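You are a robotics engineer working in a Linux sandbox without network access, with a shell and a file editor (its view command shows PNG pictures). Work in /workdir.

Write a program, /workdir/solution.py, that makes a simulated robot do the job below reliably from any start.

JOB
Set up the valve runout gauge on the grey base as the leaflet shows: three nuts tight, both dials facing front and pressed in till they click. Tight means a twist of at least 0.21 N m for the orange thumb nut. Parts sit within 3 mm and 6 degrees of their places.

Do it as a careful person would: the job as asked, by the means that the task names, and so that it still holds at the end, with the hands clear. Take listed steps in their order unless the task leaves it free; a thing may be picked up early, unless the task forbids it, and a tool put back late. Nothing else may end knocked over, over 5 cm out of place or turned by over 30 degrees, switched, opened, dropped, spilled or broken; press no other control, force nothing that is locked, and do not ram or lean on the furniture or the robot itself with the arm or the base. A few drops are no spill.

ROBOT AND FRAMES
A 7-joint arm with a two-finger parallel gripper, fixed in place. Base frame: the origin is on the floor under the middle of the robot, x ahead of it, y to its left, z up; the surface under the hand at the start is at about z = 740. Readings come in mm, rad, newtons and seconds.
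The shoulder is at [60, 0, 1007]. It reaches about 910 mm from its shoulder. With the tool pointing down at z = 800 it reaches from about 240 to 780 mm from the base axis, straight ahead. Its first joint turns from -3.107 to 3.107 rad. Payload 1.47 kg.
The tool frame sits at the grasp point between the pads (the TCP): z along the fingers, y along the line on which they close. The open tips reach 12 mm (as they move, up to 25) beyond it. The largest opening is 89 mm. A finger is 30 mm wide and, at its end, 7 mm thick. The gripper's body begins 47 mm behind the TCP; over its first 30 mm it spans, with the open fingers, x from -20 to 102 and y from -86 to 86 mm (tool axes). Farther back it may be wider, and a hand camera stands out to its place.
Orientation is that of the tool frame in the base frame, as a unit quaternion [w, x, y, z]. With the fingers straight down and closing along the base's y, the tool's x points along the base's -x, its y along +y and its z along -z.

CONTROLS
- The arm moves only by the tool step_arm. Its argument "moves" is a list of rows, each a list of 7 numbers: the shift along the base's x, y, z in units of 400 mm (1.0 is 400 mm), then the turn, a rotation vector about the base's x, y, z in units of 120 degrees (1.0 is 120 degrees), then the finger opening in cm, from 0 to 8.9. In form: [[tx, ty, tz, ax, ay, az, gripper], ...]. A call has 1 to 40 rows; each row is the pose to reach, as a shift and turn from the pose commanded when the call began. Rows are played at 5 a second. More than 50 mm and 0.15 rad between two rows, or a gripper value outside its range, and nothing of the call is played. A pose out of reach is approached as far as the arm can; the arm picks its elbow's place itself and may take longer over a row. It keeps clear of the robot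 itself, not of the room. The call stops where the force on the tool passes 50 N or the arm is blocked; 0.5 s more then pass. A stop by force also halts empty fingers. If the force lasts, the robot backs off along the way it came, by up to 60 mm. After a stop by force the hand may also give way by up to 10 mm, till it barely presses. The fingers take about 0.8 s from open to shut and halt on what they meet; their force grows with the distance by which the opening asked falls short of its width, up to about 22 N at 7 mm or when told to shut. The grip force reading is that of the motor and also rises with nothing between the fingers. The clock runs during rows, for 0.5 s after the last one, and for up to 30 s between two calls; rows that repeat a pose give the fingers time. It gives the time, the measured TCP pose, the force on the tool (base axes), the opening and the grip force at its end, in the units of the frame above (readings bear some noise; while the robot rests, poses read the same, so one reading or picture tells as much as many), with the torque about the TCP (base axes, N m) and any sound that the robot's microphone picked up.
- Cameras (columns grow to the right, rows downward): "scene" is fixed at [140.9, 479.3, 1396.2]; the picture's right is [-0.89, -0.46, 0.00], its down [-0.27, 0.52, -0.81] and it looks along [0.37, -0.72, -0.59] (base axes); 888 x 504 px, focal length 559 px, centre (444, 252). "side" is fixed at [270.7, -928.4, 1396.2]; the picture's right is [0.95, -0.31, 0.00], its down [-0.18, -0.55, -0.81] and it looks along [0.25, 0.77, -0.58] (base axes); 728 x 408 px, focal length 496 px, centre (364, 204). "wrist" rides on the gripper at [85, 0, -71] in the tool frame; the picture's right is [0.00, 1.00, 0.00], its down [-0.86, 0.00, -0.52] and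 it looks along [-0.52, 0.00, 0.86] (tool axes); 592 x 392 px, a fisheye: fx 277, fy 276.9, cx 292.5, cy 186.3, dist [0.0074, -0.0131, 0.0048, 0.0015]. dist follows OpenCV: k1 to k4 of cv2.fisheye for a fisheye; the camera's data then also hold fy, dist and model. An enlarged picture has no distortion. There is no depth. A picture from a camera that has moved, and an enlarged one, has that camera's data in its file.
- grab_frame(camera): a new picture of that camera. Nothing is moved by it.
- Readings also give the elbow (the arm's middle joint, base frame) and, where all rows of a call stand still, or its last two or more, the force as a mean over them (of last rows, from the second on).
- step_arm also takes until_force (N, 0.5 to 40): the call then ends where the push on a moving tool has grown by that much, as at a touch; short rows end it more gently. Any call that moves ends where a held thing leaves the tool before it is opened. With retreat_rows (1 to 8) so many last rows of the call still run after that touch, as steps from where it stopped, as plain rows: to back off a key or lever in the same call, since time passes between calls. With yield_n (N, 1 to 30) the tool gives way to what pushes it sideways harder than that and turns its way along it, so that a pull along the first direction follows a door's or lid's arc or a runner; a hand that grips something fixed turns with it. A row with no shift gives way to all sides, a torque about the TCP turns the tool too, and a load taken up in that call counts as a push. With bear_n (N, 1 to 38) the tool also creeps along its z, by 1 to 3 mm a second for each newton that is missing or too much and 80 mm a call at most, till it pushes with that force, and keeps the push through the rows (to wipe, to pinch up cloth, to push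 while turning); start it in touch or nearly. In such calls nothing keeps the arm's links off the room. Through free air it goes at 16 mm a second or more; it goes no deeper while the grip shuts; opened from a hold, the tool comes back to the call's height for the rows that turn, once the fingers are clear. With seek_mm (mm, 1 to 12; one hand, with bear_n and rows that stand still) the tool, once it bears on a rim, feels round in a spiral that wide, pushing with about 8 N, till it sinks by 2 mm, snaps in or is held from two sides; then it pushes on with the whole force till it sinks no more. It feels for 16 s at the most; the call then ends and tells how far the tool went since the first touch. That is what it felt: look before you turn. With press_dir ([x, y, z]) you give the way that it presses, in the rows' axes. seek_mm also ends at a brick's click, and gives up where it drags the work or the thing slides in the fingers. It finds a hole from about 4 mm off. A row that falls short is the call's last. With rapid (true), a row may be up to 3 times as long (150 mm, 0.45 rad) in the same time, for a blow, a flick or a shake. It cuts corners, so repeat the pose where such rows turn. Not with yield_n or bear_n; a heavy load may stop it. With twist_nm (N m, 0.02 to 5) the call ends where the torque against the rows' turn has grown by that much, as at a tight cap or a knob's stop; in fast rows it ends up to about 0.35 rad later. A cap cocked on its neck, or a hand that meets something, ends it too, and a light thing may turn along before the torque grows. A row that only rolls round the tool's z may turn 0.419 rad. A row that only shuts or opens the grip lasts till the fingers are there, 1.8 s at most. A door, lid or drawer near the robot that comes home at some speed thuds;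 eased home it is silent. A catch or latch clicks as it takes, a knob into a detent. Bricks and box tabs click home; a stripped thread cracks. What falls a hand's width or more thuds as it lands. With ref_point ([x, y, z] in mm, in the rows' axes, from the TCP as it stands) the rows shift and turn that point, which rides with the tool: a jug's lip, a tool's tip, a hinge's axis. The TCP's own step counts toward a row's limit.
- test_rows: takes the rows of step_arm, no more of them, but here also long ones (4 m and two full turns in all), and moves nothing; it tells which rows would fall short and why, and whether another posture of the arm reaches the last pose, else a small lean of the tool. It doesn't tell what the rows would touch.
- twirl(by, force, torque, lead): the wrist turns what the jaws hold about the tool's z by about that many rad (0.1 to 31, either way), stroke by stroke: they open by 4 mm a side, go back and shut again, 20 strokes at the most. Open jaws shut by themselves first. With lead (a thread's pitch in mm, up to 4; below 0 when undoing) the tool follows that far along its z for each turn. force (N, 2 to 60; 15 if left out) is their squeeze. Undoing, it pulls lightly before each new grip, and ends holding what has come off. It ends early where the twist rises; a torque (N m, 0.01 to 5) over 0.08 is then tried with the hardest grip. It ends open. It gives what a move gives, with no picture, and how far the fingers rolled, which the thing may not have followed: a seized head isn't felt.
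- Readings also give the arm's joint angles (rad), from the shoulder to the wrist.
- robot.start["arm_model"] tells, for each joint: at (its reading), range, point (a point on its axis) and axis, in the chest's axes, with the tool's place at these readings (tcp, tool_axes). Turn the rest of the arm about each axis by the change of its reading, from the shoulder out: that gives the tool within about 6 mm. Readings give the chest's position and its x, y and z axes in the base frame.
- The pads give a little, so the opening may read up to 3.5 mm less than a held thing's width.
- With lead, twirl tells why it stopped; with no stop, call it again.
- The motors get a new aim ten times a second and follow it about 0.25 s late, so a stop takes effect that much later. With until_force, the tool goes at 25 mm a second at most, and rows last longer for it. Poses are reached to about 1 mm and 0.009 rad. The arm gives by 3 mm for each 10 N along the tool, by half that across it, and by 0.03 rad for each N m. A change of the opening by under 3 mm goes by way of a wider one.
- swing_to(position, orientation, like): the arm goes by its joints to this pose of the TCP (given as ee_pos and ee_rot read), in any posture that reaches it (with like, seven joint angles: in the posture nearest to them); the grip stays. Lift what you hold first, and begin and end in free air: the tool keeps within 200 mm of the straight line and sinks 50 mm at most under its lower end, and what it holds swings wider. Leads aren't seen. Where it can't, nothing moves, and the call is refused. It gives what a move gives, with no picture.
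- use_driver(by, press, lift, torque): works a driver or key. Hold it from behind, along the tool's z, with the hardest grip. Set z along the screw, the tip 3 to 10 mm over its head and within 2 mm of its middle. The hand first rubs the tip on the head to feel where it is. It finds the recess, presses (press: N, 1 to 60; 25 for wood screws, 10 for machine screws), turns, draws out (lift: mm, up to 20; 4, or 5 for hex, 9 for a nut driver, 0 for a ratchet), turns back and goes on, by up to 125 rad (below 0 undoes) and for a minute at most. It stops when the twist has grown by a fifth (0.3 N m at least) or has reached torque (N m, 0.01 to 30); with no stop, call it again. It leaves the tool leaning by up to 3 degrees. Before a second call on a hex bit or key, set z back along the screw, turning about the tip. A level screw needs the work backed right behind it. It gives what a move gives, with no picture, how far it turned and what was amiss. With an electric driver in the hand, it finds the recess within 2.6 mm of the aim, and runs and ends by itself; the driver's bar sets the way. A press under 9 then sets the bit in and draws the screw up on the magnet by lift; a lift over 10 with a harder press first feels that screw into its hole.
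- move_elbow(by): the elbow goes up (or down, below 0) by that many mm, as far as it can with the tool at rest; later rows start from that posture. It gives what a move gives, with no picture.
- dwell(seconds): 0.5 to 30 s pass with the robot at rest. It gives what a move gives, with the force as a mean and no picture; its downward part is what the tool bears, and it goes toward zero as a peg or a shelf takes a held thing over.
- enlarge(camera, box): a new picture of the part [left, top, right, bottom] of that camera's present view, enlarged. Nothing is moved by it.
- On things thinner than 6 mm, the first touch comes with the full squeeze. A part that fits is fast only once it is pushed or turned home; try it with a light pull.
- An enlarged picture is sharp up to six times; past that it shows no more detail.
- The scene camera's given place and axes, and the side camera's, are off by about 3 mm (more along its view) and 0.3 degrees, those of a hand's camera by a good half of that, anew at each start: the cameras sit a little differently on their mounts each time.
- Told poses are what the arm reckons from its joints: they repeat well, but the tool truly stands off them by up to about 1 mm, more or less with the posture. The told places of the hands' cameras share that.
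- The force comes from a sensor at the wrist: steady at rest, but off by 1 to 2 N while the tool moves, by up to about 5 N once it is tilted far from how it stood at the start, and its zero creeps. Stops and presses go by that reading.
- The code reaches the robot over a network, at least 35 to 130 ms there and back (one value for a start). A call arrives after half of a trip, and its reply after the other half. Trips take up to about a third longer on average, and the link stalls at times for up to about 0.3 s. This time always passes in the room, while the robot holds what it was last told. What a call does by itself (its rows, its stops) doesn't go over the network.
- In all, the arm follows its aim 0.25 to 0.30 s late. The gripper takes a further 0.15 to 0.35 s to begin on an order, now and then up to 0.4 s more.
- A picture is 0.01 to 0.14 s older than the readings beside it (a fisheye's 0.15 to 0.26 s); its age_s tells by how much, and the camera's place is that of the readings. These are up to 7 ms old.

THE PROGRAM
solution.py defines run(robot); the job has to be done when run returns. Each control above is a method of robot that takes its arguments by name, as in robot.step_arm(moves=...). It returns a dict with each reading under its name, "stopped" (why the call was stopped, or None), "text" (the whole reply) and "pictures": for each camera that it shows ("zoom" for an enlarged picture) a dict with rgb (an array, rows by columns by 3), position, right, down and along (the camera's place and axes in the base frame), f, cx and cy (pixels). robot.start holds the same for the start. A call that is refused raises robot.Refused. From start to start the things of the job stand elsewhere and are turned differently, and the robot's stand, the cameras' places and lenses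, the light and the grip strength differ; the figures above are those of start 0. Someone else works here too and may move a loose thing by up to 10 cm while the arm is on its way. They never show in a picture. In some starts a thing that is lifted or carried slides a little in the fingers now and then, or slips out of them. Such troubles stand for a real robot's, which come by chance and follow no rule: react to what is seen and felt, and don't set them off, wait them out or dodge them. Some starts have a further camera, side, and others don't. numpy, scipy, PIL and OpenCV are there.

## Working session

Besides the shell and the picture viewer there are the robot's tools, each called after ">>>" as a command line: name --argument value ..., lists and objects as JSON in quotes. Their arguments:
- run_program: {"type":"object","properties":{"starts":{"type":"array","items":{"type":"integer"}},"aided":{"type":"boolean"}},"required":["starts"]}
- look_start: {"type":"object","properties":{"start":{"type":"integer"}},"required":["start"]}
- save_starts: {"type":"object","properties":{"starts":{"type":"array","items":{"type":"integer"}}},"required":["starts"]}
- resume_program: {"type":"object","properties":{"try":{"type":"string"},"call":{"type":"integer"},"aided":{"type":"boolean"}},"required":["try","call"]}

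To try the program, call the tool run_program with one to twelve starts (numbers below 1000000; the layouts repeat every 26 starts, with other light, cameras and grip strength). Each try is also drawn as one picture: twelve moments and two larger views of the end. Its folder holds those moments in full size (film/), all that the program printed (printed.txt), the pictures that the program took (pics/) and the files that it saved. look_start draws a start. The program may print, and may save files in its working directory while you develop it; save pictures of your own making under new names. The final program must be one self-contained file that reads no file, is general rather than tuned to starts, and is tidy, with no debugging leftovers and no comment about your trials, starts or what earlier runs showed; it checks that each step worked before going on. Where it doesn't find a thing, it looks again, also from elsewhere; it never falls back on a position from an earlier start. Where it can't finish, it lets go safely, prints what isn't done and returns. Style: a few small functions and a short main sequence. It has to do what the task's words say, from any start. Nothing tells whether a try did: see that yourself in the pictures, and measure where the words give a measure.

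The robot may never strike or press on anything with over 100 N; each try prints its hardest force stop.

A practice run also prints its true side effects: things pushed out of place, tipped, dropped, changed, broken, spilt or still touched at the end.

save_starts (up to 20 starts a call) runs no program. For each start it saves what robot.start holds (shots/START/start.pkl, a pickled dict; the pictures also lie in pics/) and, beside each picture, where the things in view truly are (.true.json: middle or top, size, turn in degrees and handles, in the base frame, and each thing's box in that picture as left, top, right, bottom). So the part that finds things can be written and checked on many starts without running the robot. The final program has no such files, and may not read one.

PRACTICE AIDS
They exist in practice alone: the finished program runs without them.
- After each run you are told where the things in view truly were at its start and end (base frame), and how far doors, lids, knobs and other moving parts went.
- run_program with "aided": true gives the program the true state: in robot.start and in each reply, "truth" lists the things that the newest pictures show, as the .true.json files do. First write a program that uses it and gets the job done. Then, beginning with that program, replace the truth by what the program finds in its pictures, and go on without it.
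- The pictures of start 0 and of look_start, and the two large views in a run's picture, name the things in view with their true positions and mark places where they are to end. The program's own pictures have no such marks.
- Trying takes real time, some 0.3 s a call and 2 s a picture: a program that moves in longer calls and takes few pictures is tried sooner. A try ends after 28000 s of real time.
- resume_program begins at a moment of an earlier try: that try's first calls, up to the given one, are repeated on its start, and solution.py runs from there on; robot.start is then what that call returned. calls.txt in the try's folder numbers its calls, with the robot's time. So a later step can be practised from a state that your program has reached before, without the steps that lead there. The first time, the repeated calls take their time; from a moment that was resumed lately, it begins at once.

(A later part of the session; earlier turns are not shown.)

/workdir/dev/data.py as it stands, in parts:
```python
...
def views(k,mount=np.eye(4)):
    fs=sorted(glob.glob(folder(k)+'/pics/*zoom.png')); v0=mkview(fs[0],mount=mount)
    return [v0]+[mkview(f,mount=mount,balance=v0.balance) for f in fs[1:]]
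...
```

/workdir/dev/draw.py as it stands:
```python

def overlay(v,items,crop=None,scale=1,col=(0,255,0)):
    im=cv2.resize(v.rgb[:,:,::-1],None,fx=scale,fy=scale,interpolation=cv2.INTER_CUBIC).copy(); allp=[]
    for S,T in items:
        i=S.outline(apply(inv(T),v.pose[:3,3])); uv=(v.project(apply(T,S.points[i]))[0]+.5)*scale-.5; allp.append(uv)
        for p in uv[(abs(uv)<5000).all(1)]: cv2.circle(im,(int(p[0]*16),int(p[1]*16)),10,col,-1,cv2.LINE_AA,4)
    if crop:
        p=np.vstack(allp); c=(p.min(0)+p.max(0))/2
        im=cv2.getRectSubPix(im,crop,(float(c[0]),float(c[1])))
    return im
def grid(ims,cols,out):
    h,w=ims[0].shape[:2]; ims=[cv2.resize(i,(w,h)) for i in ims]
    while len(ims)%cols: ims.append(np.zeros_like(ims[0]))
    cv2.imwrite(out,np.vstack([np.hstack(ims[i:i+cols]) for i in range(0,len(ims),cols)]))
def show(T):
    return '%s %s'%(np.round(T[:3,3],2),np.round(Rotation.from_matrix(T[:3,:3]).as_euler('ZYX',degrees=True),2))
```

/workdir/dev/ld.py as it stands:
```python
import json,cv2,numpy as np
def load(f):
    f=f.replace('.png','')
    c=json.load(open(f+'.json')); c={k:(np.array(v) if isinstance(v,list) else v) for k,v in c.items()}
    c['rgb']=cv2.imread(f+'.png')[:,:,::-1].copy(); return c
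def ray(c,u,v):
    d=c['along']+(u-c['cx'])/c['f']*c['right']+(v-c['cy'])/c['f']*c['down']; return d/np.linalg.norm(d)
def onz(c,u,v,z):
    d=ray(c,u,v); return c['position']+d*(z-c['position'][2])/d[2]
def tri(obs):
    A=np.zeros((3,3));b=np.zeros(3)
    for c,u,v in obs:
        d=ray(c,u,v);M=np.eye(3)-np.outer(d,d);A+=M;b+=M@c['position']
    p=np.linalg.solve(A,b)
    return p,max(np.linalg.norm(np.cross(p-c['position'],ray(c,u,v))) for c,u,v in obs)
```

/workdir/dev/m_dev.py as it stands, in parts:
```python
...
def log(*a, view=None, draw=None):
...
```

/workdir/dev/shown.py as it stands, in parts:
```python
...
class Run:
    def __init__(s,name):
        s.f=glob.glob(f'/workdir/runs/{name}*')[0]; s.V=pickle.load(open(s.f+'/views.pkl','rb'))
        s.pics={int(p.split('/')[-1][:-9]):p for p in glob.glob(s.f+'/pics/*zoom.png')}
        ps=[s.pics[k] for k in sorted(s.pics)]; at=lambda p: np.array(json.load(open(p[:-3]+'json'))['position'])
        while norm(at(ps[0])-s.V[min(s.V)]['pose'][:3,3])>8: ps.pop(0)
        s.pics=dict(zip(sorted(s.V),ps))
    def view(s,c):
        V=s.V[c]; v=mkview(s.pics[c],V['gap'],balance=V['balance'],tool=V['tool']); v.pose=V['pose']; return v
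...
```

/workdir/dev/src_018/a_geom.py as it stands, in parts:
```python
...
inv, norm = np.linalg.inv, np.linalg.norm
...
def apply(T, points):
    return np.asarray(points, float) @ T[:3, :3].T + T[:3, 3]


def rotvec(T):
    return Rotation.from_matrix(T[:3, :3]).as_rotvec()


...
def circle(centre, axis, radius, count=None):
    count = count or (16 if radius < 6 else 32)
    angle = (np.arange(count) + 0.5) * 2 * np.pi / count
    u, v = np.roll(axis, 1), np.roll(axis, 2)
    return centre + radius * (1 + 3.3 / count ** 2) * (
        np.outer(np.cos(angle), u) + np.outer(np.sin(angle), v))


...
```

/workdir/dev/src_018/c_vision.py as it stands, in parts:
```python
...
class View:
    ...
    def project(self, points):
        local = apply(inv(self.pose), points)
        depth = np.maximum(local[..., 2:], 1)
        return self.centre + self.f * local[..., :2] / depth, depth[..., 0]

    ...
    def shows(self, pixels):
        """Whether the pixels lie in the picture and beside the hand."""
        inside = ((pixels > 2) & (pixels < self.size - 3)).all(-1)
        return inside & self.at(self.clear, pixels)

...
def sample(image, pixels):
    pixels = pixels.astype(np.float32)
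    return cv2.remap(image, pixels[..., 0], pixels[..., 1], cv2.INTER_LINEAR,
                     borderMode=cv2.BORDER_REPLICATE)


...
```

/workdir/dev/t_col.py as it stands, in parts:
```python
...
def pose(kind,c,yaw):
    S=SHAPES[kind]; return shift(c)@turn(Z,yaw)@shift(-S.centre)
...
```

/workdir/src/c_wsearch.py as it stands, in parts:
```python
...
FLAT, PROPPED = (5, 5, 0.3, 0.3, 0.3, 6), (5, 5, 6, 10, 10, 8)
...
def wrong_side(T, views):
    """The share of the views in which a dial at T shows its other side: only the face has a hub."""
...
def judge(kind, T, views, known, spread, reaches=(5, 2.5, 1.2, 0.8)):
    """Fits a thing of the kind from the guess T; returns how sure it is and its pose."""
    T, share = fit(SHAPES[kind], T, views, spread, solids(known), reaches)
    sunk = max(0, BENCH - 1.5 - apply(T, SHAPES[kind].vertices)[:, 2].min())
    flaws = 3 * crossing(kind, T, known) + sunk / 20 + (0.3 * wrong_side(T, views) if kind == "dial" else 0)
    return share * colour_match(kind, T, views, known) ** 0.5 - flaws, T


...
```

```bash
cd /workdir; cat src/h_work.py src/z_main.py; cat dev/m_dev.py dev/x_drop.py dev/brief.py dev/build.py
```

```text
# ---------------------------------------------------------------- taking and setting parts

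PITCH = 1.25                    # of the nuts' thread
TIGHT, ENOUGH = 0.32, 0.22      # the twist that a nut gets, and the least that will do (N m)
# How far short of its seat a part is set down, to be screwed or pushed home from there.
LEAD_IN = {"nut": (0, 0, 8), "valve": (0, 3, 0)}


def best_fit(shape, guesses, views, spread, margin, **options):
    """The fit from the first guess, unless another is better by a margin that grows with its distance."""
    first, share = fit(shape, guesses[0], views, spread, **options)
    fits = [fit(shape, guess, views, spread, **options) for guess in guesses[1:] if share < 0.93]

    def worth(pair):
        away = norm(apply(pair[0], shape.vertices) - apply(first, shape.vertices), axis=1).mean()
        return pair[1] - margin * min(away / 6 + 0.1, 1) - 0.002 * away

    return max([(first, share)] + fits, key=worth)


def side_views(hand, scene, thing):
    """A further view of the valve, which the gripping hand sees along its stem, or of a doubtful thing."""
    if thing.kind == "valve":
        across = math.degrees(math.atan2(thing.pose[1, 0], thing.pose[0, 0]))
        tools = np.array([viewpoint(thing.centre, 230, across + side, 0) for side in (0, 180)])
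        tool = within_reach(tools[np.argmin(wrists(tools)[1] + 50 * abs(wrists(tools)[3]))])
    elif scene.doubts(thing):
        tool = best_viewpoint(thing.centre, 270, (400, thing.centre[1]))
    else:
        return []
    hand.travel(tool, scene.points(), 89)
    return [hand.look(thing.centre)]


def confirm(scene, thing, views):
    """Corrects the pose of a loose thing by close views of it."""
    others = scene.others(thing)
    guesses = [shift(x, y, 0) @ thing.pose for x, y in itertools.product((0, -7, 7), repeat=2)]
    pose = best_fit(thing.shape, guesses, views, (4, 4, 0.7, 1, 1, 5), 0.04, blockers=solids(others))[0]
    sure, pose = judge(thing.kind, pose, views, others, (0.5,) * 6, (0.8,))
    if thing.kind == "dial":
        sure, pose = propped(thing.kind, sure, pose, views, others)
    log("confirm", thing.kind, sure, difference(pose, thing.pose), draw=[(thing.shape, pose)])  # DEV
    if sure < max(0.65, 0.8 - 0.05 * scene.doubts(thing)):
        scene.misses.append(thing)
        raise Mishap("it isn't where it was seen")
    thing.pose = pose


def find_in_hand(hand, view, margin=0.15):
    """Corrects the pose of the load, which may have slid or turned between the pads."""
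    thing, held = hand.load[:2]
    pads = shift(0, 0, fingertip(hand.gap) - 8)
    guesses = [hand.tool @ shift(x, 0, z) @ pads @ turn(Y, angle) @ inv(pads) @ held
               for x, z, angle in itertools.product((0, -7, 7), (0, -7, 7), (0, -14, 14))]
    twist = 0.4
    if thing.kind == "dial":
        twist, guesses = 3, guesses + [guesses[0] @ turn(X, angle) for angle in range(-15, 16, 5)]
    pose, share = best_fit(thing.shape, guesses, [view], (3, 0.5, 2, twist, 4, twist), margin, axes=hand.tool)
    log("held", share, difference(inv(hand.tool) @ pose, held), draw=[(thing.shape, pose)])  # DEV
    if share < 0.4:
        raise Mishap("it doesn't sit in the fingers as it should")
    thing.pose, hand.load = pose, hand.load._replace(pose=inv(hand.tool) @ pose)


def take(hand, scene, step):
    """Grips a thing as planned, unless it has moved so that a new plan is due."""
    thing, planned = step.thing, step.thing.pose
    views = side_views(hand, scene, thing)
    if not hand.travel(step.tool @ shift(0, 0, -HOVER), scene.points(), step.opening):
        raise Mishap("the hand didn't get to it")
    confirm(scene, thing, views + [hand.look(thing.centre)])
    tool = thing.pose @ inv(planned) @ step.tool
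    if norm((tool - step.tool)[:3, 3]) > 4 or norm(rotvec(tool @ inv(step.tool))) > 0.1:
        return
    above = tool @ shift(0, 0, 10 - HOVER)
    if hand.play(line(hand.tool, above) + line(above, tool, 5), rest=1, until_force=6):
        hand.grip(0)
    log("gripped", hand.gap, step.width, hand.force, difference(hand.tool, tool))  # DEV
    if hand.opening or not -3.5 < hand.gap - step.width < 2.5:
        let_go(hand, step.width)
        raise Mishap("the grip failed")
    slack = (inv(hand.tool) @ tool)[:3, 3] * (1, 0, 1)
    hand.load = Load(thing, shift(slack) @ step.held, step.width)


def let_go(hand, width):
    hand.grip(max(hand.opening, min(width + SPARE, 89)))
    hand.move(hand.tool @ shift(0, 0, -HOVER), 20, rest=4)


def comes_up(hand, height, force):
    """Lifts the load unless it resists that force; tells whether it came."""
    start = hand.tool
    hand.move(within_reach(shift(0, 0, height) @ start), min(height / 8, 5), rest=3, until_force=force)
    came = hand.tool[2, 3] - start[2, 3] > (0.7 * height if hand.reply["stopped"] else 4)
    if not came:
        hand.move(start, 2)
    return came


def line_up(hand, scene, place, margin):
    """Brings the load over the place and sees both. Returns the pose that the load is to take."""
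    thing, owner, target = hand.load.thing, place.owner, place.pose
    tool, points = target @ inv(hand.load.pose), scene.points(thing)
    if not hand.travel(within_reach(shift(0, 0, place.lift + 12) @ tool), points):
        raise Mishap("the hand didn't get to its place")
    view = hand.look(target[:3, 3] + place.lift * Z)
    if thing.kind != "valve":
        find_in_hand(hand, view, margin)
    if owner:
        seen, share = fit(owner.shape, owner.pose, [view], (1.5, 1.5, 1, 0.1, 0.1, 2), solids(scene.others(owner)))
        log("owner", share, difference(seen, owner.pose), draw=[(owner.shape, seen)])  # DEV
        if 0 < share < 0.45:
            raise Mishap("its place isn't as it was seen")
        mouth = target[:3, 3] + (place.lift - (61 if thing.kind == "dial" else 0)) * Z
        target = shift(apply(seen @ inv(owner.pose), mouth) - mouth) @ target
    tool, boxes = target @ inv(hand.load.pose), hand_boxes(hand.gap, hand.gap) + [[1], [-1]]
    if min(room(tool, boxes, points), bench_room(tool, boxes)) < 0.1 or wrists(tool)[1] > REACH + 6:
        raise Mishap("it has slid too far in the fingers")
    return target


def lower(hand, seated, lift, force):
    """Lowers the tool toward the pose seated while it makes headway; returns the height left."""
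    heights = np.r_[np.arange(lift + 2, max(lift - 6, 4), -1.5), np.arange(lift - 6, 4, -5),
                    np.arange(4, -4, -1.5)]
    free, left = hand.force, hand.tool[2, 3] - seated[2, 3]
    for _ in range(6):
        before = left
        hand.play([shift(0, 0, h) @ seated for h in heights[heights < left]], until_force=force)
        left = hand.tool[2, 3] - seated[2, 3]
        log("lowered", difference(hand.tool, seated), hand.force - free)  # DEV
        if left < 1.5 or before - left < 0.7:
            break
        seated = shift((hand.tool - seated)[:2, 3] + 0.15 * (hand.force - free)[:2], 0) @ seated
    return left


def slide_in(hand, target, lift):
    """Sets the load down at target, feeling for the way in if it stands on a rim."""
    seated, kind = target @ inv(hand.load.pose), hand.load.thing.kind
    hand.move(shift(0, 0, lift + 5) @ seated, rest=2)
    left = lower(hand, seated, lift, 7 if lift and kind not in LEAD_IN else 3)
    if left > max(2.2, lift - 6) and lift and kind != "valve":
        hand.play([], rest=2, bear_n=8, seek_mm=3, press_dir=[0, 0, -1])
        log("sought", difference(hand.tool, seated), hand.force)  # DEV
        left = lower(hand, shift((hand.tool - seated)[:2, 3], 0) @ seated, lift, 7)
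    return left if norm((hand.tool - seated)[:2, 3]) < 5.5 else math.inf


def start_thread(hand):
    """Starts the held nut on its thread by a turn under a light push, and tries it with a pull."""
    axis = shift((hand.tool @ hand.load.pose)[:3, 3])
    spun = lambda start, degrees: [axis @ turn(-Z, angle) @ inv(axis) @ start
                                   for angle in np.linspace(0, degrees, 2 + int(abs(degrees) / 7.5))[1:]]
    hand.play(spun(hand.tool, min(0, -60 - math.degrees(hand.joints[6]))))
    hand.play(spun(hand.tool, 200), bear_n=3)
    if comes_up(hand, 9, 8):
        raise Mishap("the thread didn't catch")


def tighten(hand, target):
    """Twirls the held nut down to target. If the strokes slip, a little less twist has to do."""
    axis = (hand.tool @ hand.load.pose)[:2, 3]
    hand.grip(38)
    for attempt in range(8):
        height = target[2, 3] + fingertip(28) + max(7.5, 12 - 2.3 * attempt)
        roll = math.degrees(math.atan2(hand.tool[1, 0], hand.tool[0, 0]))
        hand.move(shift(axis, height) @ turn(Z, roll) @ DOWN, rest=1)
        hand.note(hand.robot.twirl(by=31, force=15, torque=TIGHT, lead=PITCH))
        why = hand.reply["stopped"] or ""
        twist = TIGHT if "torque asked" in why else float((re.findall(r"([\d.]+) N m", why) or [0])[0])
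        if twist >= max(ENOUGH, min(TIGHT, 0.36 - 0.03 * attempt)):
            return True
    return False


def screw_on(hand, target):
    start_thread(hand)
    return tighten(hand, target)


def press_home(hand, target):
    """Presses the held dial into its collet till it clicks."""
    for force in (15, 28):
        if not hand.clicked:
            left = (hand.tool @ hand.load.pose - target)[2, 3]
            hand.move(shift(0, 0, -left - 12) @ hand.tool, 1.5, until_force=force)
            log("pressed", difference(hand.tool @ hand.load.pose, target))  # DEV
    return hand.clicked


def push_to_anvil(hand, target):
    """Slides the held valve along the vees till its tip touches the stop."""
    start = shift(0, 0, 0.7) @ hand.tool
    hand.play([start] + line(start, shift(-9 * target[:3, 1]) @ start, 0.7), until_force=3)
    log("pushed", difference(hand.tool, start), hand.force)  # DEV
    return True


def inspect(hand, scene, thing, place, home):
    """Looks where the thing has come to rest, and notes it as seated if it is home in its seat."""
    target, views = thing.pose, [hand.look(thing.centre)]
    views += side_views(hand, scene, thing) if place.final else []
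    guesses = [shift(0, 0, height) @ target for height in (0, 4, 8, 12)]
    spread = (1.5, 1.5, 3, 3, 3, 4) if thing.kind != "valve" or place.final else FLAT
    thing.pose, share = best_fit(thing.shape, guesses, views, spread, 0.1, blockers=solids(scene.others(thing)))
    miss = difference(thing.pose, target)
    log("inspect", share, miss, draw=[(thing.shape, thing.pose)])  # DEV
    if share < 0.7:
        raise Mishap("it isn't where it was put")
    level = -4.5 < miss[2] < 2.5 and norm(miss[3:]) < math.radians(6)
    if home and place.final and level and norm(miss[:2]) < 2.8:
        thing.pose, thing.seated = place.pose, True


def put(hand, scene, place):
    """Sets the load in its place, screws or pushes it home if it needs that, and lets go."""
    thing, width = hand.load.thing, hand.load.width
    finish = place.final and {"nut": screw_on, "dial": press_home, "valve": push_to_anvil}.get(thing.kind)
    lead = shift(LEAD_IN.get(thing.kind, (0, 0, 0)) if place.final else (0, 0, 0))
    lift, hand.clicked = place.lift - lead[2, 3], False
    for margin in (0.15, 0.05, 0):
        target = line_up(hand, scene, place, margin)
        above = hand.tool[2, 3]
        left = slide_in(hand, target @ lead, lift)
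        if left < (8 if finish is press_home else 4 if thing.kind == "valve" or not lift else 2.5):
            break
        hand.move(shift(0, 0, above - hand.tool[2, 3]) @ hand.tool, 10)
    else:
        raise Mishap("it doesn't go in")
    home = finish(hand, target) if finish else True
    let_go(hand, width)
    thing.pose = target
    inspect(hand, scene, thing, place, home)


def leave_fast(hand, scene, place):
    """Lets go of a load that won't come up. In its seat, a dial has clicked and a nut is on its thread."""
    thing, width = hand.load.thing, hand.load.width
    home = place.final and thing.kind in ("nut", "dial") and norm((thing.pose - place.pose)[:3, 3]) < 12
    if home and thing.kind == "nut":
        home, thing.pose = tighten(hand, place.pose), shift(0, 0, (place.pose - thing.pose)[2, 3]) @ thing.pose
    let_go(hand, width)
    if not home:
        raise Mishap("it is stuck")
    inspect(hand, scene, thing, place, home)


def set_down(hand, scene):
    """Sets the load down on the free bench, in the grip it has."""
    thing, held, width = hand.load
    thing.pose, opening = hand.tool @ held, min(width + SPARE, 89)
    step = plan_aside(thing, scene, Grips(inv(held)[None], *np.array([[width], [opening], [0]])))
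    if step and not step.place.owner:
        pose = step.place.pose
    else:
        pose = laid(thing.kind, shift(-thing.pose[:3, 3]) @ thing.pose, 0, free_spot(thing, scene))
    tool = pose @ inv(held)
    hand.travel(shift(0, 0, 25) @ tool, scene.points(thing))
    hand.move(shift(0, 0, -8) @ tool, 2, until_force=4)
    let_go(hand, width)
    thing.pose = pose


def drag(hand, scene, thing):
    """Wipes a cornered thing into the open with the shut fingertips."""
    path = plan_drag(thing, scene)
    log("drag", thing.kind, path[0], path[-1])  # DEV
    if hand.travel(path[0] @ shift(0, 0, -35), scene.points()):
        hand.move(path[0] @ shift(0, 0, 5), 3, until_force=3)
        pressing = shift(0, 0, (hand.tool - path[0])[2, 3] - 2)
        hand.play([pressing @ tool for tool in path], until_force=20)
        hand.move(hand.tool @ shift(0, 0, -35), 5)


def advance(hand, scene):
    """Does one carry toward the first empty seat. After a mishap the bench is surveyed anew."""
    if hand.load:
        set_down(hand, scene)
    if scene.stale:
        survey(hand, scene)
    scene.stale = True
    kind, seat = scene.open_seats()[0]
    parts = [thing for thing in scene.of_kind(kind) if not thing.seated]
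    if not parts:
        raise Mishap("it isn't on the bench")
    parts = list(filter(scene.on_base, parts)) or parts
    step = next_step(parts, seat, scene)
    if not step:
        return drag(hand, scene, parts[RANDOM.integers(len(parts))])
    take(hand, scene, step)
    if hand.load and comes_up(hand, 48, 15):
        if step.thing.kind != "valve":
            find_in_hand(hand, hand.look(hand.tool[:3, 3]))
        put(hand, scene, step.place)
    elif hand.load:
        leave_fast(hand, scene, step.place)
    scene.stale = False


def run(robot):
    hand, tries, trouble = Hand(robot), collections.Counter(), "it doesn't stay in its place"
    base = find_base(hand)
    if not base:
        print("Nothing is fitted: the grey base isn't in sight.")
        return
    scene = Scene(base)
    while (seats := scene.open_seats()) and tries[len(seats)] < 20:
        tries[len(seats)] += 1
        try:
            advance(hand, scene)
        except (Mishap, robot.Refused) as mishap:
            trouble = str(mishap)
            log("MISHAP", trouble)  # DEV
    with contextlib.suppress(Mishap, robot.Refused):
        if hand.load:
            set_down(hand, scene)
    hand.move(within_reach(shift(0, 0, 100) @ hand.tool))
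    if seats:
        print(f"Not fitted: {', '.join(kind for kind, _ in seats)} ({trouble}).")


# ---- development wrapper
import pickle, base64, time, traceback, os, resource
np.set_printoptions(precision=2, suppress=True, linewidth=200)
_S = dict(calls=0, view=None, rgb=None, file=None, t0=time.time())
def _fmt(a):
    if isinstance(a, np.ndarray) and a.shape == (4, 4):
        return '<%s %s>' % (a[:3, 3].round(1), Rotation.from_matrix(a[:3, :3]).as_rotvec(degrees=True).round(1))
    if isinstance(a, np.ndarray) and a.shape == (6,):
        return '[%s | %s]' % (' '.join('%.2f' % x for x in a[:3]), ' '.join('%.2f' % x for x in np.degrees(a[3:])))
    if isinstance(a, float): return '%.2f' % a
    return str(a)
def log(*a, view=None, draw=None):
    if _S['file'] is None: _S['file'] = open('log.txt', 'w')
    print(_S['calls'], *map(_fmt, a), file=_S['file'], flush=True)
    if view is not None:
        _S['view'] = view; _S['pic'] = _S['calls']
        _S.setdefault('views', {})[_S['calls']] = dict(pose=view.pose, tool=view.tool, gap=_S['gap'], balance=view.balance, draw=[], truth=_S.get('truth'))
    if draw:
        names = {id(s): k for k, s in SHAPES.items()}
        _S['views'][_S['pic']]['draw'] += [(a[0], names[id(s)], T) for s, T in draw]
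    if draw or view is not None: pickle.dump(_S['views'], open('views.pkl', 'wb'))
class Spy:
    def __init__(self, robot): self.robot, self.start, self.Refused = robot, robot.start, robot.Refused
    def __getattr__(self, name):
        def call(**k):
            r = getattr(self.robot, name)(**k); _S['calls'] += 1
            if 'finger_gap' in r: _S['gap'] = r['finger_gap']
            if r.get('truth') and name == 'enlarge': _S['truth'] = r['truth']
            if name not in ('enlarge', 'test_rows'):
                extra = [l for l in r['text'].split('\n') if not l.startswith(('t:', 'ee_', 'contact_force', 'torque', 'finger_gap', 'grip_force', 'joint a', 'elbow', 'chest', 'joints allow', 'mean force'))]
                extra = [l.split('; the commanded')[0].replace('the force on the tool changed by as much as was asked', 'FORCE') for l in extra]
                log('   .', name, len(k.get('moves', [])), {a: b for a, b in k.items() if a != 'moves'} or '', 't', r['t'], r['ee_pos'], 'F', r['contact_force'], 'T', r['torque'], 'gap', r['finger_gap'], 'q', np.round(r['joint angles'], 1), ' '.join(extra))
            return r
        return call
_advance = advance
def advance(hand, scene):
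    states = _S.setdefault('states', {}); index = len(states)
    states[index] = dict(call=_S['calls'], things=[(t.kind, t.pose, t.seated) for t in scene.things], clutter=scene.clutter,
        load=hand.load and (scene.things.index(hand.load.thing), hand.load.pose, hand.load.width),
        mount=hand.mount_error, balance=hand.balance, stale=scene.stale, opening=hand.opening, lens={k: v for k, v in hand.lens.items() if k != 'rgb'})
    pickle.dump(states, open('states.pkl', 'wb'))
    log('=== state', index, scene.open_seats()[0][0], 'real', round(time.time() - _S['t0']), 'MB', resource.getrusage(0).ru_maxrss // 1000)
    try: _advance(hand, scene); _S['lost'] = 0
    except Mishap as m:
        _S['lost'] = _S.get('lost', 0) + ("on the bench" in str(m) or "get at it" in str(m))
        if _S['lost'] > 1: log('MISHAP', m); raise RuntimeError('given up')
        raise
_run = run
def run(robot):
    global find_base, SEATS, Scene
    _S['t0'] = time.time()
    if STATE:
        st = pickle.loads(base64.b64decode(STATE)); _S['calls'] = st['call']; _S['gap'] = robot.start['finger_gap']
        robot.start.setdefault('pictures', {})['wrist'] = dict(st['lens'], rgb=np.zeros((392, 592, 3)))
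        def find_base(hand):
            things = [Thing(k, T) for k, T, _ in st['things']]
            for t, s in zip(things, st['things']): t.seated = s[2]
            scene = _Scene(things[0]); scene.things, scene.clutter = things, st['clutter']
            hand.mount_error, hand.balance, hand.opening, scene.stale = st['mount'], st['balance'], st['opening'], st.get('stale', False)
            if st.get('load'): hand.load = Load(things[st['load'][0]], *st['load'][1:])
            return scene
        _Scene = Scene
        Scene = lambda base: base
    SEATS = SEATS[:LIMIT]
    try: _run(Spy(robot))
    except Exception: log(traceback.format_exc()); print(traceback.format_exc()[-200:])
    log('end real', round(time.time() - _S['t0']))


# ---- dev: lets go of parts on the way to their seats
import resource
_line_up, _dropped, _rng = line_up, set(), np.random.default_rng()
_DROP = [0.3]
def line_up(hand, scene, place, margin):
    key = len(scene.open_seats())
    if place.final and key not in _dropped:
        _dropped.add(key)
        if _rng.random() < _DROP[0]:
            play = hand.play
            def leaky(poses, rest=0, **k):
                if rest != 4: return play(poses, rest, **k)
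                poses = list(poses)
                if len(poses) > 36: play(poses[:-30]); poses = poses[-30:]
                cut = max(0, len(poses) - int(_rng.integers(3, 9))); poses += poses[-1:] * 3
                scale = np.repeat([400, math.radians(120)], 3); w = hand.load.width
                rows = [[*map(float, difference(T, hand.tool) / scale), 0 if i < cut else (w + 14) / 10] for i, T in enumerate(poses)]
                hand.load = None; del hand.play
                hand.note(hand.robot.step_arm(moves=rows)); hand.opening = w + 14
                raise Mishap('DROPPED ON PURPOSE')
            hand.play = leaky
    return _line_up(hand, scene, place, margin)
#!/usr/bin/env python3
# brief.py run_prefix... : only the unusual lines of a log
import sys,glob,re
import numpy as np
for a in sys.argv[1:]:
  for f in sorted(glob.glob(f'/workdir/runs/{a}*/log.txt')):
    print('##',f.split('/')[-2]); out=[]; t=0
    for l in open(f):
        w=l.split()
        if len(w)<2: continue
        if w[1]=='.':
            t=float(w[w.index('t')+1])
            m=re.search(r'heard:[^.;]*',l)
            if m and 'snap' not in m[0]: out.append(f'{w[0]} {m[0].strip()}')
            if 'left the tool' in l or 'blocked' in l or '50 N' in l: out.append(w[0]+' '+l[l.index('gap'):].strip()[:200])
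            continue
        v=re.search(r'\[([-\d. ]+)\|([-\d. ]+)\]',l)
        if v: d,r=(np.array(x.split(),float) for x in v.groups()); s='[%s|%s]'%(' '.join('%.1f'%x for x in d),' '.join('%.0f'%x for x in r))
        k=w[1]
        if k=='===': out.append(f'\n{w[0]} #{w[3]} {w[4]} t{t:.0f}:')
        elif k=='found':
            if float(w[3])<0.8: out.append(f'{w[0]} found {w[2]} {w[3]} '+l[l.index('<'):l.index(']')+1])
        elif k=='confirm':
            if float(w[3])<0.85 or abs(d).max()>2: out.append(f'{w[0]} confirm {w[2]} {w[3]} {s}')
        elif k=='held':
            if float(w[2])<0.6 or abs(d).max()>2.2 or abs(r).max()>3: out.append(f'{w[0]} held {w[2]} {s}')
        elif k=='owner':
            if float(w[2])<0.85 or abs(d).max()>1.3: out.append(f'{w[0]} owner {w[2]} {s}')
        elif k=='inspect':
            if float(w[2])<0.85 or abs(d).max()>1.5 or abs(r).max()>4.2: out.append(f'{w[0]} inspect {w[2]} {s}')
        elif k=='lowered':
            if abs(d[2])>1.8: out.append(f'{w[0]} low {d[2]:.1f}')
        elif k=='gripped':
            if abs(float(w[2])-float(w[3]))>1: out.append(f'{w[0]} gap {w[2]}/{w[3]}')
        elif k in('look','plan','clutter','base','leaflet'): pass
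        elif k=='end': out.append(f'\n{l.strip()} t{t:.0f}')
        else: out.append(l.strip()[:160])
    txt='; '.join(out).replace('; \n','\n').replace(':;',':')
    print(re.sub(r'\n\d+ #(\d+) (\w+) t\d+:(?=\n)',r' |\1 \2',txt))
#!/usr/bin/env python3
# build.py            -> final program;  build.py dev [run_folder index] [limit=N] [extra=file]
import sys,glob,pickle,base64,subprocess
src=''.join(open(f).read() for f in sorted(glob.glob('/workdir/src/*.py')))
opts=dict(a.split('=') for a in sys.argv[1:] if '=' in a); args=[a for a in sys.argv[1:] if '=' not in a]
if args:
    state=None
    if len(args)>1:
        st=pickle.load(open(glob.glob(f'/workdir/runs/{args[1]}*')[0]+'/states.pkl','rb'))[int(args[2])]; state=base64.b64encode(pickle.dumps(st)); print('resume at call',st['call'])
    if 'extra' in opts: src+=open(opts['extra']).read()
    src+=open('/workdir/dev/m_dev.py').read()+f'STATE={state!r}\nLIMIT={opts.get("limit",99)}\n'
else:
    src=''.join(l for l in src.splitlines(True) if not l.rstrip().endswith('# DEV'))
open('/workdir/solution.py','w').write(src)
subprocess.run(['python3','-B','-c','import solution'],cwd='/workdir')
```

```bash
cd /workdir; ls runs | tail -40; python3 dev/brief.py 020_start30 020_start26 020_start31 020_start28; nproc; free -g
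```

```text
009_start11
009_start2
009_start3
009_start5
009_start6
009_start8
009_start9
015_start0
015_start12
015_start4
015_start7
016_start1
016_start2
016_start3
016_start4
017_start10
017_start2
017_start5
017_start6
017_start8
017_start9
018_start0
018_start10
018_start11
018_start12
018_start2
018_start3
018_start7
018_start9
019_start1
020_start26
020_start28
020_start29
020_start30
020_start31
020_start33
020_start35
020_start36
020_start37
020_start38
## 020_start30

11 #0 stop t32: 41 low 8.1
45 #1 vee t130: 57 low 8.8; 58 low 8.9; 59 sought [0.04 1.96 -0.85 | -0.66 -0.19 0.05] [-0.4  0.7  0.4]
63 #2 vee t169: 74 low 9.3
78 #3 valve t195: 92 pushed [-1.00 -3.40 -0.20 | 0.00 0.00 -0.00] [ 0.2  1.7 -0.1]
98 #4 roller t236: 100 confirm roller 0.00 [-0.2 -1.8 0.1|0 -0 0]; 100 MISHAP it isn't where it was seen |5 roller |6 nut
157 #7 black t531: 168 low -2.2
171 #8 brass t566: 183 low -2.0; 186 inspect 1.00 [0.1 -0.0 -1.9|0 1 -0] |9 arm |10 arm |11 nut |12 nut |13 nut |14 dial
293 #15 dial t1115: 297 confirm dial 0.60 [1.2 0.8 -0.5|-0 -0 0]; 297 MISHAP it isn't where it was seen
297 #16 dial t1129: 319 confirm dial 0.86 [-0.4 1.3 -4.3|-1 -13 2]
319 #17 dial t1208: 321 confirm dial 0.69 [0.7 -0.0 -0.0|0 -0 -1]; 321 MISHAP it isn't where it was seen
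321 #18 dial t1210: 341 confirm dial 0.65 [0.5 0.3 -0.0|0 0 2]; 341 MISHAP it isn't where it was seen
341 #19 dial t1285: 359 cand dial 0.72 <[ 426.6 -156.5  748.5] [ 41.8  80.3 -51.1]>; 376 found dial 0.78 <[ 426.4 -156.7  752.2]; 378 confirm dial 0.94 [0.3 0.4 -3.8|-11 -8 1] |20 dial
396 end real 2236 t1459
## 020_start26

9 #0 stop t26: 39 low 8.1
43 #1 vee t119: 55 low 8.0 |2 vee
73 #3 valve t174: 87 pushed [-0.10 -3.70 -0.00 | -0.08 -0.08 0.00] [-0.2  0.7  0. ]
93 #4 roller t212: 97 gap 0.00/20; 99 MISHAP the grip failed |5 roller |6 nut
156 #7 black t519: 167 low 87.1; 168 low 76.8; 169 low -1.9
172 #8 brass t552: 184 low -2.2; 187 inspect 1.00 [0.1 0.1 -2.2|-1 0 -0] |9 arm
202 #10 arm t615: 213 low 23.4 |11 nut |12 nut |13 nut |14 nut
296 #15 dial t1101: 298 confirm dial 0.67 [2.0 1.5 -0.2|0 -0 -2]; 298 MISHAP it isn't where it was seen |16 dial
331 #17 dial t1193: 343 MISHAP the hand didn't get to its place
343 #18 dial t1216: 372 gap 39.50/42 |19 dial
399 end real 1884 t1355
## 020_start31
 |0 stop |1 vee
57 #2 vee t151: 69 low 8.9
73 #3 valve t181: 89 inspect 0.86 [2.9 3.1 -0.0|0 0 -1]
89 #4 valve t213: 102 low 8.6; 103 low 5.5; 104 low 5.4; 110 low 6.7; 111 low 6.8; 117 low 7.0; 118 low 7.0; 119 MISHAP it doesn't go in
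119 #5 valve t261: 154 low 3.8; 155 low 3.8; 156 pushed [-0.20 -2.70 0.20 | -0.00 0.02 0.16] [0.2 1.1 0.2] |6 roller
176 #7 nut t380: 180 gap 0.00/28; 182 MISHAP the grip failed |8 nut
228 #9 black t646: 239 low 5.2 |10 brass |11 arm
271 #12 arm t730: 282 low 13.3 |13 nut |14 nut |15 nut |16 dial
364 #17 dial t1232: 370 held 0.95 [-0.8 0.1 -0.6|-0 0 5] |18 dial
394 end real 1800 t1299
## 020_start28
 |0 stop |1 vee
60 #2 vee t156: 71 low 9.0
75 #3 valve t183: 89 pushed [-0.50 -3.70 -0.20 | -0.16 -0.16 0.08] [ 0.4  1.  -0.8] |4 roller |5 nut |6 black |7 brass
163 #8 arm t516: 175 low 12.9 |9 arm |10 nut |11 nut
243 #12 dial t982: 245 confirm dial -0.30 [-1.6 -0.4 0.0|0 -0 -0]; 245 MISHAP it isn't where it was seen
245 #13 dial t989: 272 gap 40.60/42
282 #14 dial t1088: 286 confirm dial 0.91 [-2.3 -1.7 -2.9|-11 5 0] |15 dial |16 dial
316 end real 1547 t1158
2
               total        used        free      shared  buff/cache   available
Mem:               3           0           3           0           0           3
Swap:              0           0           0
```

```bash
cd /workdir; cat dev/shown.py dev/crops.py dev/sub.py
```

```text
# shown.py run_prefix call... : overlays of the logged fits (env S=size, RAW=1, Z=zoom)
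from data import *
class Run:
    def __init__(s,name):
        s.f=glob.glob(f'/workdir/runs/{name}*')[0]; s.V=pickle.load(open(s.f+'/views.pkl','rb'))
        s.pics={int(p.split('/')[-1][:-9]):p for p in glob.glob(s.f+'/pics/*zoom.png')}
        ps=[s.pics[k] for k in sorted(s.pics)]; at=lambda p: np.array(json.load(open(p[:-3]+'json'))['position'])
        while norm(at(ps[0])-s.V[min(s.V)]['pose'][:3,3])>8: ps.pop(0)
        s.pics=dict(zip(sorted(s.V),ps))
    def view(s,c):
        V=s.V[c]; v=mkview(s.pics[c],V['gap'],balance=V['balance'],tool=V['tool']); v.pose=V['pose']; return v
if __name__=='__main__':
    size=int(os.environ.get('S',500)); ims=[]; zoom=float(os.environ.get('Z',1))
    for a in sys.argv[1:]:
        if '_' in a or a.startswith('0'): r=Run(a); continue
        c=int(a); v=r.view(c); items=[(SHAPES[k],T) for _,k,T in r.V[c]['draw']]
        if zoom>1: im=overlay(v,items[:1],crop=(592,592),scale=zoom)
        else: im=overlay(v,items) if items and not os.environ.get('RAW') else v.rgb[:,:,::-1].copy()
        cv2.putText(im,str(c),(5,20),0,0.7,(255,255,255),2); ims.append(cv2.resize(im,(size,size),interpolation=cv2.INTER_AREA))
    grid(ims,min(len(ims),1500//size),'/tmp/a.png')
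# crops.py RUN:first:last:x,y,z[:n] ... : raw crops of the best views of a point
from shown import *
ims=[]; H=int(os.environ.get('H',90)); S=int(os.environ.get('S',370))
for a in sys.argv[1:]:
    name,c0,c1,p,*n=a.split(':'); r=Run(name); P=np.array(p.split(','),float); vs={r.view(c):c for c in sorted(r.V) if int(c0)<=c<=int(c1)}
    for v in best_views(vs,P,int(n[0]) if n else 2):
        px=v.project(P)[0].astype(int)+300; im=np.pad(v.rgb,((300,300),(300,300),(0,0)))[px[1]-H:px[1]+H,px[0]-H:px[0]+H,::-1]
        im=cv2.resize(im,(S,S),interpolation=cv2.INTER_CUBIC); cv2.putText(im,str(vs[v]),(5,20),0,0.7,(255,255,255),2); ims.append(im)
grid(ims,min(len(ims),1500//S),'/tmp/a.png')
def sub(f,a,b):
    f='/workdir/src/'+f; s=open(f).read(); assert s.count(a)==1,(f,a,s.count(a)); open(f,'w').write(s.replace(a,b))
def between(f,a,b,new):
    f='/workdir/src/'+f; s=open(f).read(); i=s.index(a); j=s.index(b,i) if b else len(s); open(f,'w').write(s[:i]+new+s[j:])
```

```bash
cd /workdir/dev; grep -v "  \. " ../runs/020_start30/log.txt | awk '$1>=272' | cut -c1-220 | grep -v " look" | head -70; python3 shown.py 020_start30 297 319 321 341 378
```

```text
279 inspect 0.99 [-0.20 -0.43 -0.19 | -0.55 -0.24 -0.03]
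279 === state 14 dial real 1530 MB 259
279 plan dial 11.95 steps 1 tested 2 w 42 52.00 polar [ -14.  -27. -152.] [ 13. -59. -12.] grip [-23.  -0.   1.]
279 plan dial 23.51 steps 2 tested 31 w 42 52.00 polar [  10.   31. -144.] [ -51.  -31. -121.] grip [24.  0.  4.]
281 confirm dial 0.91 [1.54 -1.55 -0.07 | -0.08 -0.05 0.68]
283 gripped 41.60 42 [0.2 0.7 0.2] [0.26 0.62 -0.29 | -0.05 0.16 0.00]
285 held 0.88 [0.71 0.08 -1.68 | -0.05 -0.80 0.72]
288 held 0.89 [0.09 -0.15 -1.32 | 0.20 0.51 -0.64]
288 owner 0.98 [1.17 -0.35 0.16 | 0.00 0.00 -0.26]
290 lowered [-0.46 0.23 1.00 | -0.09 -0.54 -0.18] [-0.1  0.   1.1]
293 inspect 0.91 [-0.30 0.12 0.28 | -0.14 -0.72 -0.10]
293 === state 15 dial real 1582 MB 289
293 plan dial 23.51 steps 2 tested 31 w 42 52.00 polar [  10.   31. -144.] [ -51.  -31. -121.] grip [24.  0.  4.]
297 confirm dial 0.60 [1.22 0.75 -0.49 | -0.45 -0.43 0.27]
297 MISHAP it isn't where it was seen
297 === state 16 dial real 1596 MB 289
317 found holder 0.94 <[ 497.5 -325.6  739.9] [-0.  -0.2  0. ]>
317 found rest 0.93 <[701.8  90.  740.2] [0.1 0.  0.2]>
317 found dial 0.83 <[ 426.5 -157.8  752.9] [ 36.3  92.6 -54.8]>
317 clutter 1301
317 plan dial 16.65 steps 1 tested 6 w 42 52.00 polar [   8.   36. -142.] [  5. -60. 175.] grip [-28.   0.   4.]
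317 plan dial 16.65 steps 1 tested 6 w 42 52.00 polar [   8.   36. -142.] [  5. -60. 175.] grip [-28.   0.   4.]
319 confirm dial 0.86 [-0.36 1.32 -4.33 | -0.66 -12.82 2.38]
319 === state 17 dial real 1709 MB 313
319 plan dial 13.39 steps 1 tested 6 w 42 52.00 polar [  11.   25. -146.] [  5. -60. 175.] grip [-26.   0.   2.]
319 plan dial 13.39 steps 1 tested 6 w 42 52.00 polar [  11.   25. -146.] [  5. -60. 175.] grip [-26.   0.   2.]
321 confirm dial 0.69 [0.70 -0.03 -0.03 | 0.23 -0.00 -0.75]
321 MISHAP it isn't where it was seen
321 === state 18 dial real 1712 MB 313
339 found holder 0.97 <[ 497.4 -325.7  740. ] [-0.1 -0.2 -0. ]>
339 found rest 0.93 <[701.9  89.9 740.3] [0.1 0.1 0.2]>
339 found dial 0.82 <[ 426.2 -156.6  748.5] [ 40.4  80.7 -49.7]>
339 clutter 1281
339 plan dial 13.43 steps 1 tested 6 w 42 52.00 polar [  12.   24. -144.] [  5. -60. 175.] grip [-26.   0.   2.]
339 plan dial 13.43 steps 1 tested 6 w 42 52.00 polar [  12.   24. -144.] [  5. -60. 175.] grip [-26.   0.   2.]
341 confirm dial 0.65 [0.54 0.28 -0.03 | 0.24 0.00 1.81]
341 MISHAP it isn't where it was seen
341 === state 19 dial real 1829 MB 314
359 found holder 0.95 <[ 497.2 -325.7  740. ] [-0.1 -0.1 -0.1]>
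359 found rest 0.92 <[701.9  89.8 740.3] [0.1 0.1 0.1]>
359 cand dial 0.72 <[ 426.6 -156.5  748.5] [ 41.8  80.3 -51.1]>
376 found dial 0.78 <[ 426.4 -156.7  752.2] [ 51.1  93.2 -40.7]>
376 clutter 1102
376 plan dial 11.59 steps 1 tested 4 w 42 52.00 polar [  24.   36. -146.] [  5. -60. 175.] grip [-21.   0.  -1.]
378 confirm dial 0.94 [0.33 0.38 -3.75 | -10.57 -8.01 1.37]
378 === state 20 dial real 2183 MB 382
378 plan dial 12.82 steps 1 tested 6 w 42 52.00 polar [  17.   25. -147.] [  5. -60. 175.] grip [-23.   0.   1.]
378 plan dial 12.82 steps 1 tested 6 w 42 52.00 polar [  17.   25. -147.] [  5. -60. 175.] grip [-23.   0.   1.]
382 confirm dial 0.96 [0.12 0.50 0.00 | -0.13 -0.06 -0.19]
384 gripped 41.60 42 [0.5 0.1 0. ] [0.35 0.47 -0.05 | 0.07 0.13 0.02]
386 held 0.94 [-0.39 -0.27 -0.21 | 0.11 -0.40 -0.17]
390 held 0.96 [-0.01 0.45 -1.13 | 0.56 0.32 0.96]
390 owner 1.00 [1.28 0.68 0.79 | -0.00 0.01 -0.67]
392 lowered [0.58 -0.32 0.11 | 0.23 -0.07 -0.11] [-0.5 -0.9  0.6]
395 inspect 0.98 [0.29 -0.02 -0.01 | -0.09 1.48 -0.20]
396 end real 2236
```

View /tmp/a.png

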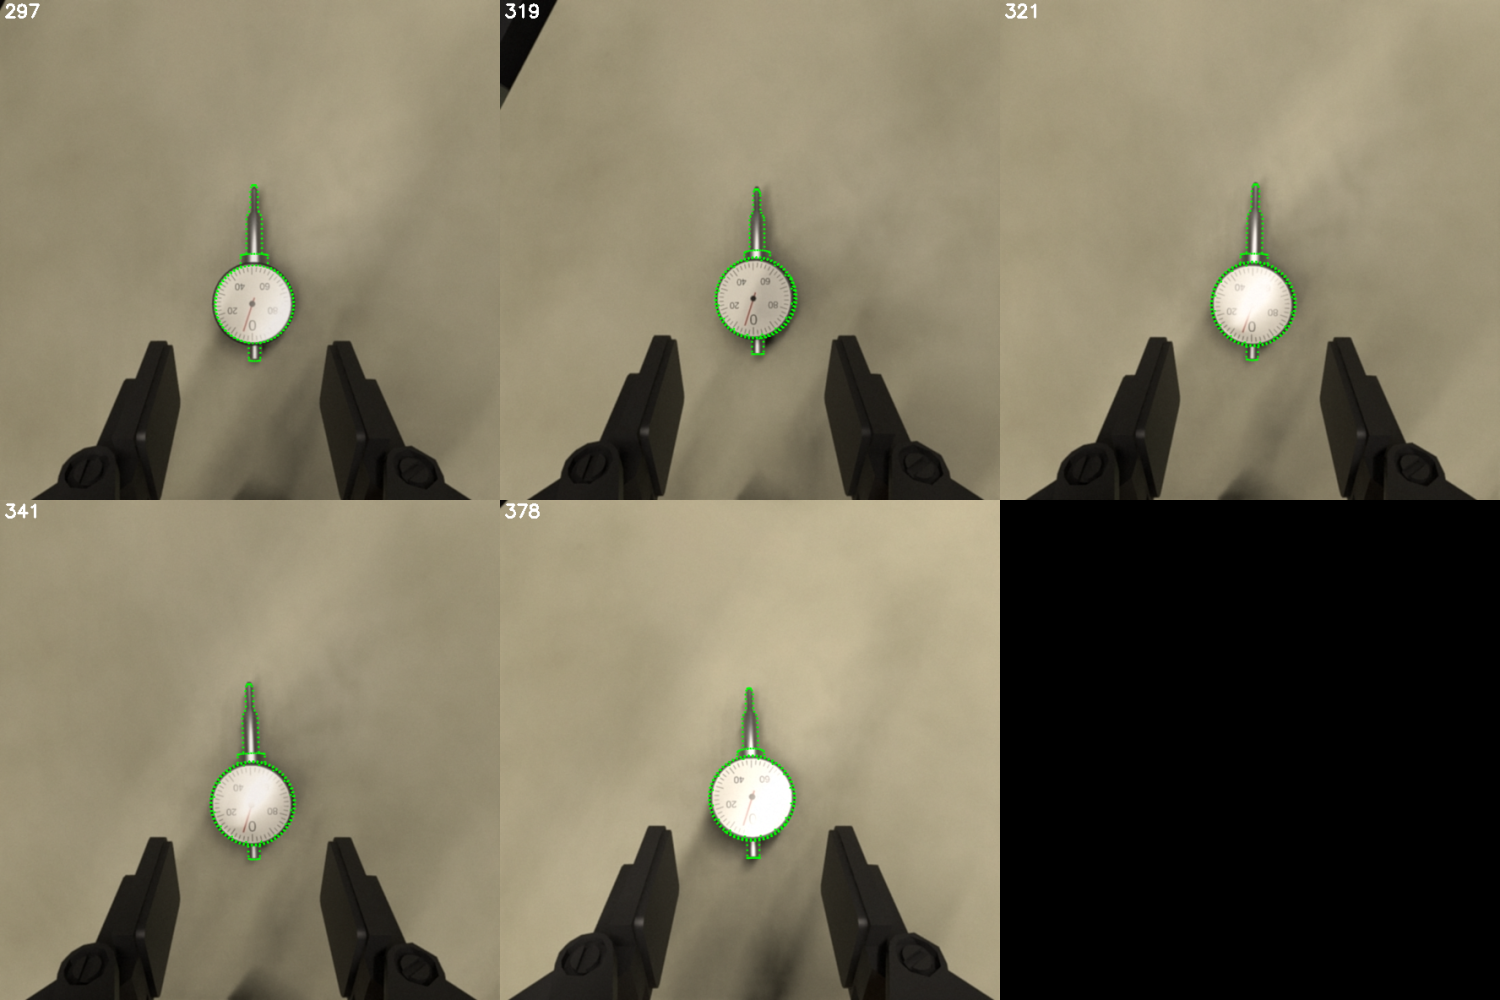

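```bash
cd /workdir/dev; cat data.py dv.py | head -80; cat t_hub.py
```

```text
import sys; sys.path.insert(0,'/workdir/dev')
from dv import *
import os
LIB=lib(*[f for f in sorted(glob.glob('/workdir/src/*.py')) if 'z_main' not in f],'/workdir/dev/draw.py'); LIB['log']=print; globals().update(LIB)
NAMES={'blue vee block':'vee','red end stop':'stop','master valve':'valve','yellow roller arm':'roller','tall black spacer':'black','short brass spacer':'brass','green dial arm':'arm','dial indicator':'dial','orange thumb nut':'nut','dial holder':'holder','valve rest':'rest'}
LEAF={0:(886,-145,0),1:(891,-131,-1),2:(885,-40,-2),3:(880,-178,1),4:(875,-150,-1),5:(875,-65,1),6:(882,-99,-2),7:(881,-105,-2),8:(892,-10,0),9:(884,-82,-2),10:(892,90,0),11:(888,99,1),12:(888,-66,-1)}
REST={0:(735,-6,-7),1:(654,125,-17),2:(631,154,-11),3:(703,90,0),4:(703,90,0),5:(703,140,0),6:(679,172,16),7:(721,95,14),8:(741,201,0),9:(660,129,16),10:(693,310,29),11:(687,276,-4),12:(656,227,-24)}
def folder(k): return glob.glob(f'/workdir/runs/00[89]_start{k}')[0]
def mkview(f,gap=89,mount=np.eye(4),balance=None,tool=None):
    p=load(f); t=shift(p['position']); t[:3,:3]=Rotation.from_matrix(np.column_stack([p[k] for k in ('right','down','along')])).as_matrix()
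    v=View(p,t@inv(CAMERA) if tool is None else tool,gap,mount,balance); v.rgb=p['rgb']; return v
def views(k,mount=np.eye(4)):
    fs=sorted(glob.glob(folder(k)+'/pics/*zoom.png')); v0=mkview(fs[0],mount=mount)
    return [v0]+[mkview(f,mount=mount,balance=v0.balance) for f in fs[1:]]
def base_guess(k):
    l=[l for l in open(folder(k)+'/log.txt') if l.startswith('base')][0]
    return shift(np.array(l[l.index('[')+1:l.index(']')].split(),float))
def truth(k):
    out={}
    for c in ('scene','side','wrist'):
        f=f'/workdir/shots/{k}/pics/000_{c}.true.json'
        if os.path.exists(f):
            for t in json.load(open(f))['things']:
                if t['name'] in NAMES: out[NAMES[t['name']],tuple(t['centre'])]=t
    return [(k_,np.array(c),t['yaw']+90,t['tilt']) for (k_,c),t in out.items()]
def calibrated(k):
    vs=views(k); base=Thing('base',base_guess(k)); M=calibrate(base,vs[1:])
    for v in vs: v.pose=v.told@M
    return vs,base,M
import sys,glob,json,time,pickle
sys.path.insert(0,'/workdir/dev')
from ld import load
def lib(*names):
    g={}
    exec(''.join(open(f).read() for f in names),g); return g
from shown import *
def hub(view,T):
    sight=apply(inv(T),view.pose[:3,3]); side=np.sign(sight[0])
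    rings=np.array([view.project(apply(T,circle(8.4*side*X,X,r,16)))[0] for r in (0.6,1.4,4.5)])
    if not view.shows(rings).all(): return None
    g=sample(view.log.mean(2),rings)
    return side,abs(sight[0])/norm(sight),np.median(g[2])-g[:2].min(), np.percentile(g[2],15)-g[:2].min()
out=[]
for name in ('015_start0','015_start4','015_start7','015_start12'):
    r=Run(name); S=pickle.load(open(r.f+'/states.pkl','rb'))[1]
    for k,T,_ in S['things']:
        if k=='dial':
            for c in sorted(r.V)[4:12]:
                h=hub(r.view(c),T)
                if h: out.append((name[4:],c,*h))
    for c,V in r.V.items():
        for w,k,T in V['draw']:
            if k=='dial' and (h:=hub(r.view(c),T)) and T[1,3]>-460: out.append((name[4:]+w,c,*h))
for o in sorted(out,key=lambda o:(o[2],o[4])): print('%s %d side %d cos %.2f  %.2f %.2f'%o)
```

```bash
cd /workdir/dev; cat > t_hub2.py <<'E'
# rectified faces/backs of dials that were gripped afterwards
from shown import *
import re
data=[]
for f in sorted(glob.glob('/workdir/runs/01[5-8]*')+glob.glob('/workdir/runs/020*')):
    name=f.split('/')[-1]
    if not os.path.exists(f+'/views.pkl'): continue
    r=Run(name+'') if not name.endswith(('start1','start2','start3')) else None
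    if r is None:
        r=Run.__new__(Run); g=glob.glob; glob.glob=lambda p,f=f,g=g:[f] if p.endswith(name+'*') else g(p); r.__init__(name); glob.glob=g
    L=open(f+'/log.txt').read().split('\n'); last=0
    for i,l in enumerate(L):
        w=l.split()
        if len(w)>2 and w[1]=='confirm' and w[2]=='dial':
            nxt=[x.split() for x in L[i+1:i+12] if x.split()[1:2] not in (['.'],['look'],[])]
            if nxt and nxt[0][1]=='gripped' and len(nxt)>1 and nxt[1][1]=='held' and float(nxt[1][2])>0.8:
                c=int(w[0]); T=r.V[c]['draw'][0][2]
                for c2 in sorted(r.V):
                    if c2>c or c2 not in r.pics: continue
                    V=r.V[c2]; P=apply(inv(V['pose']),T[:3,3])
                    if P[2]<0 or abs(P[:2]/P[2]).max()>0.6 or P[2]>480: continue
                    v=r.view(c2); sight=apply(inv(T),v.pose[:3,3])
                    if abs(sight[0])<0.4*norm(sight) or not v.shows(v.project(apply(T,circle(0*X,X,22)))[0]).all(): continue
                    s,T2=judge('dial',T,[v],[],FLAT); s+=0.3*wrong_side(T2,[v])
                    if s>0.85 and norm((T2-T)[:3,3])<4 and norm(rotvec(T2@inv(T)))<0.1:
                        g=np.mgrid[-22:22:0.4,-22:22:0.4].transpose(1,2,0); side=np.sign(sight[0])
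                        px=v.project(apply(T2,np.concatenate([np.full(g.shape[:2]+(1,),8.4*side),g],2)))[0]
                        data.append(dict(run=name,call=c2,side=side,cos=abs(sight[0])/norm(sight),dist=norm(sight),log=sample(v.log,px),rgb=sample(v.rgb,px),wrong=wrong_side(T2,[v])))
    print(name,len(data),flush=True)
pickle.dump(data,open('hubs.pkl','wb'))
E
time python3 t_hub2.py 2>&1 | tail -5
```

```text
020_start33 334
020_start35 334
020_start36 358
020_start37 358
020_start38 383
real	1m15.642s
user	1m4.098s
sys	0m3.484s
```

```bash
cd /workdir/dev; cat > t_hub3.py <<'E'
from shown import *
D=pickle.load(open('hubs.pkl','rb'))
print(collections.Counter((d['side'],d['wrong']) for d in D))
rng=np.random.default_rng(0); ims=[]
for side in (-1,1):
    S=[d for d in D if d['side']==side]; S=sorted(S,key=lambda d:(-d['wrong'],rng.random()))[:39]
    for d in S:
        im=d['rgb'][:,:,::-1].copy(); cv2.putText(im,'%d %d'%(d['wrong'],d['dist']),(2,12),0,0.4,(0,255,0),1); ims.append(im)
grid(ims,13,'/tmp/a.png')
E
python3 t_hub3.py
```

```text
Counter({(np.float64(-1.0), np.float64(0.0)): 270, (np.float64(1.0), np.float64(0.0)): 106, (np.float64(-1.0), np.float64(1.0)): 7})
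```

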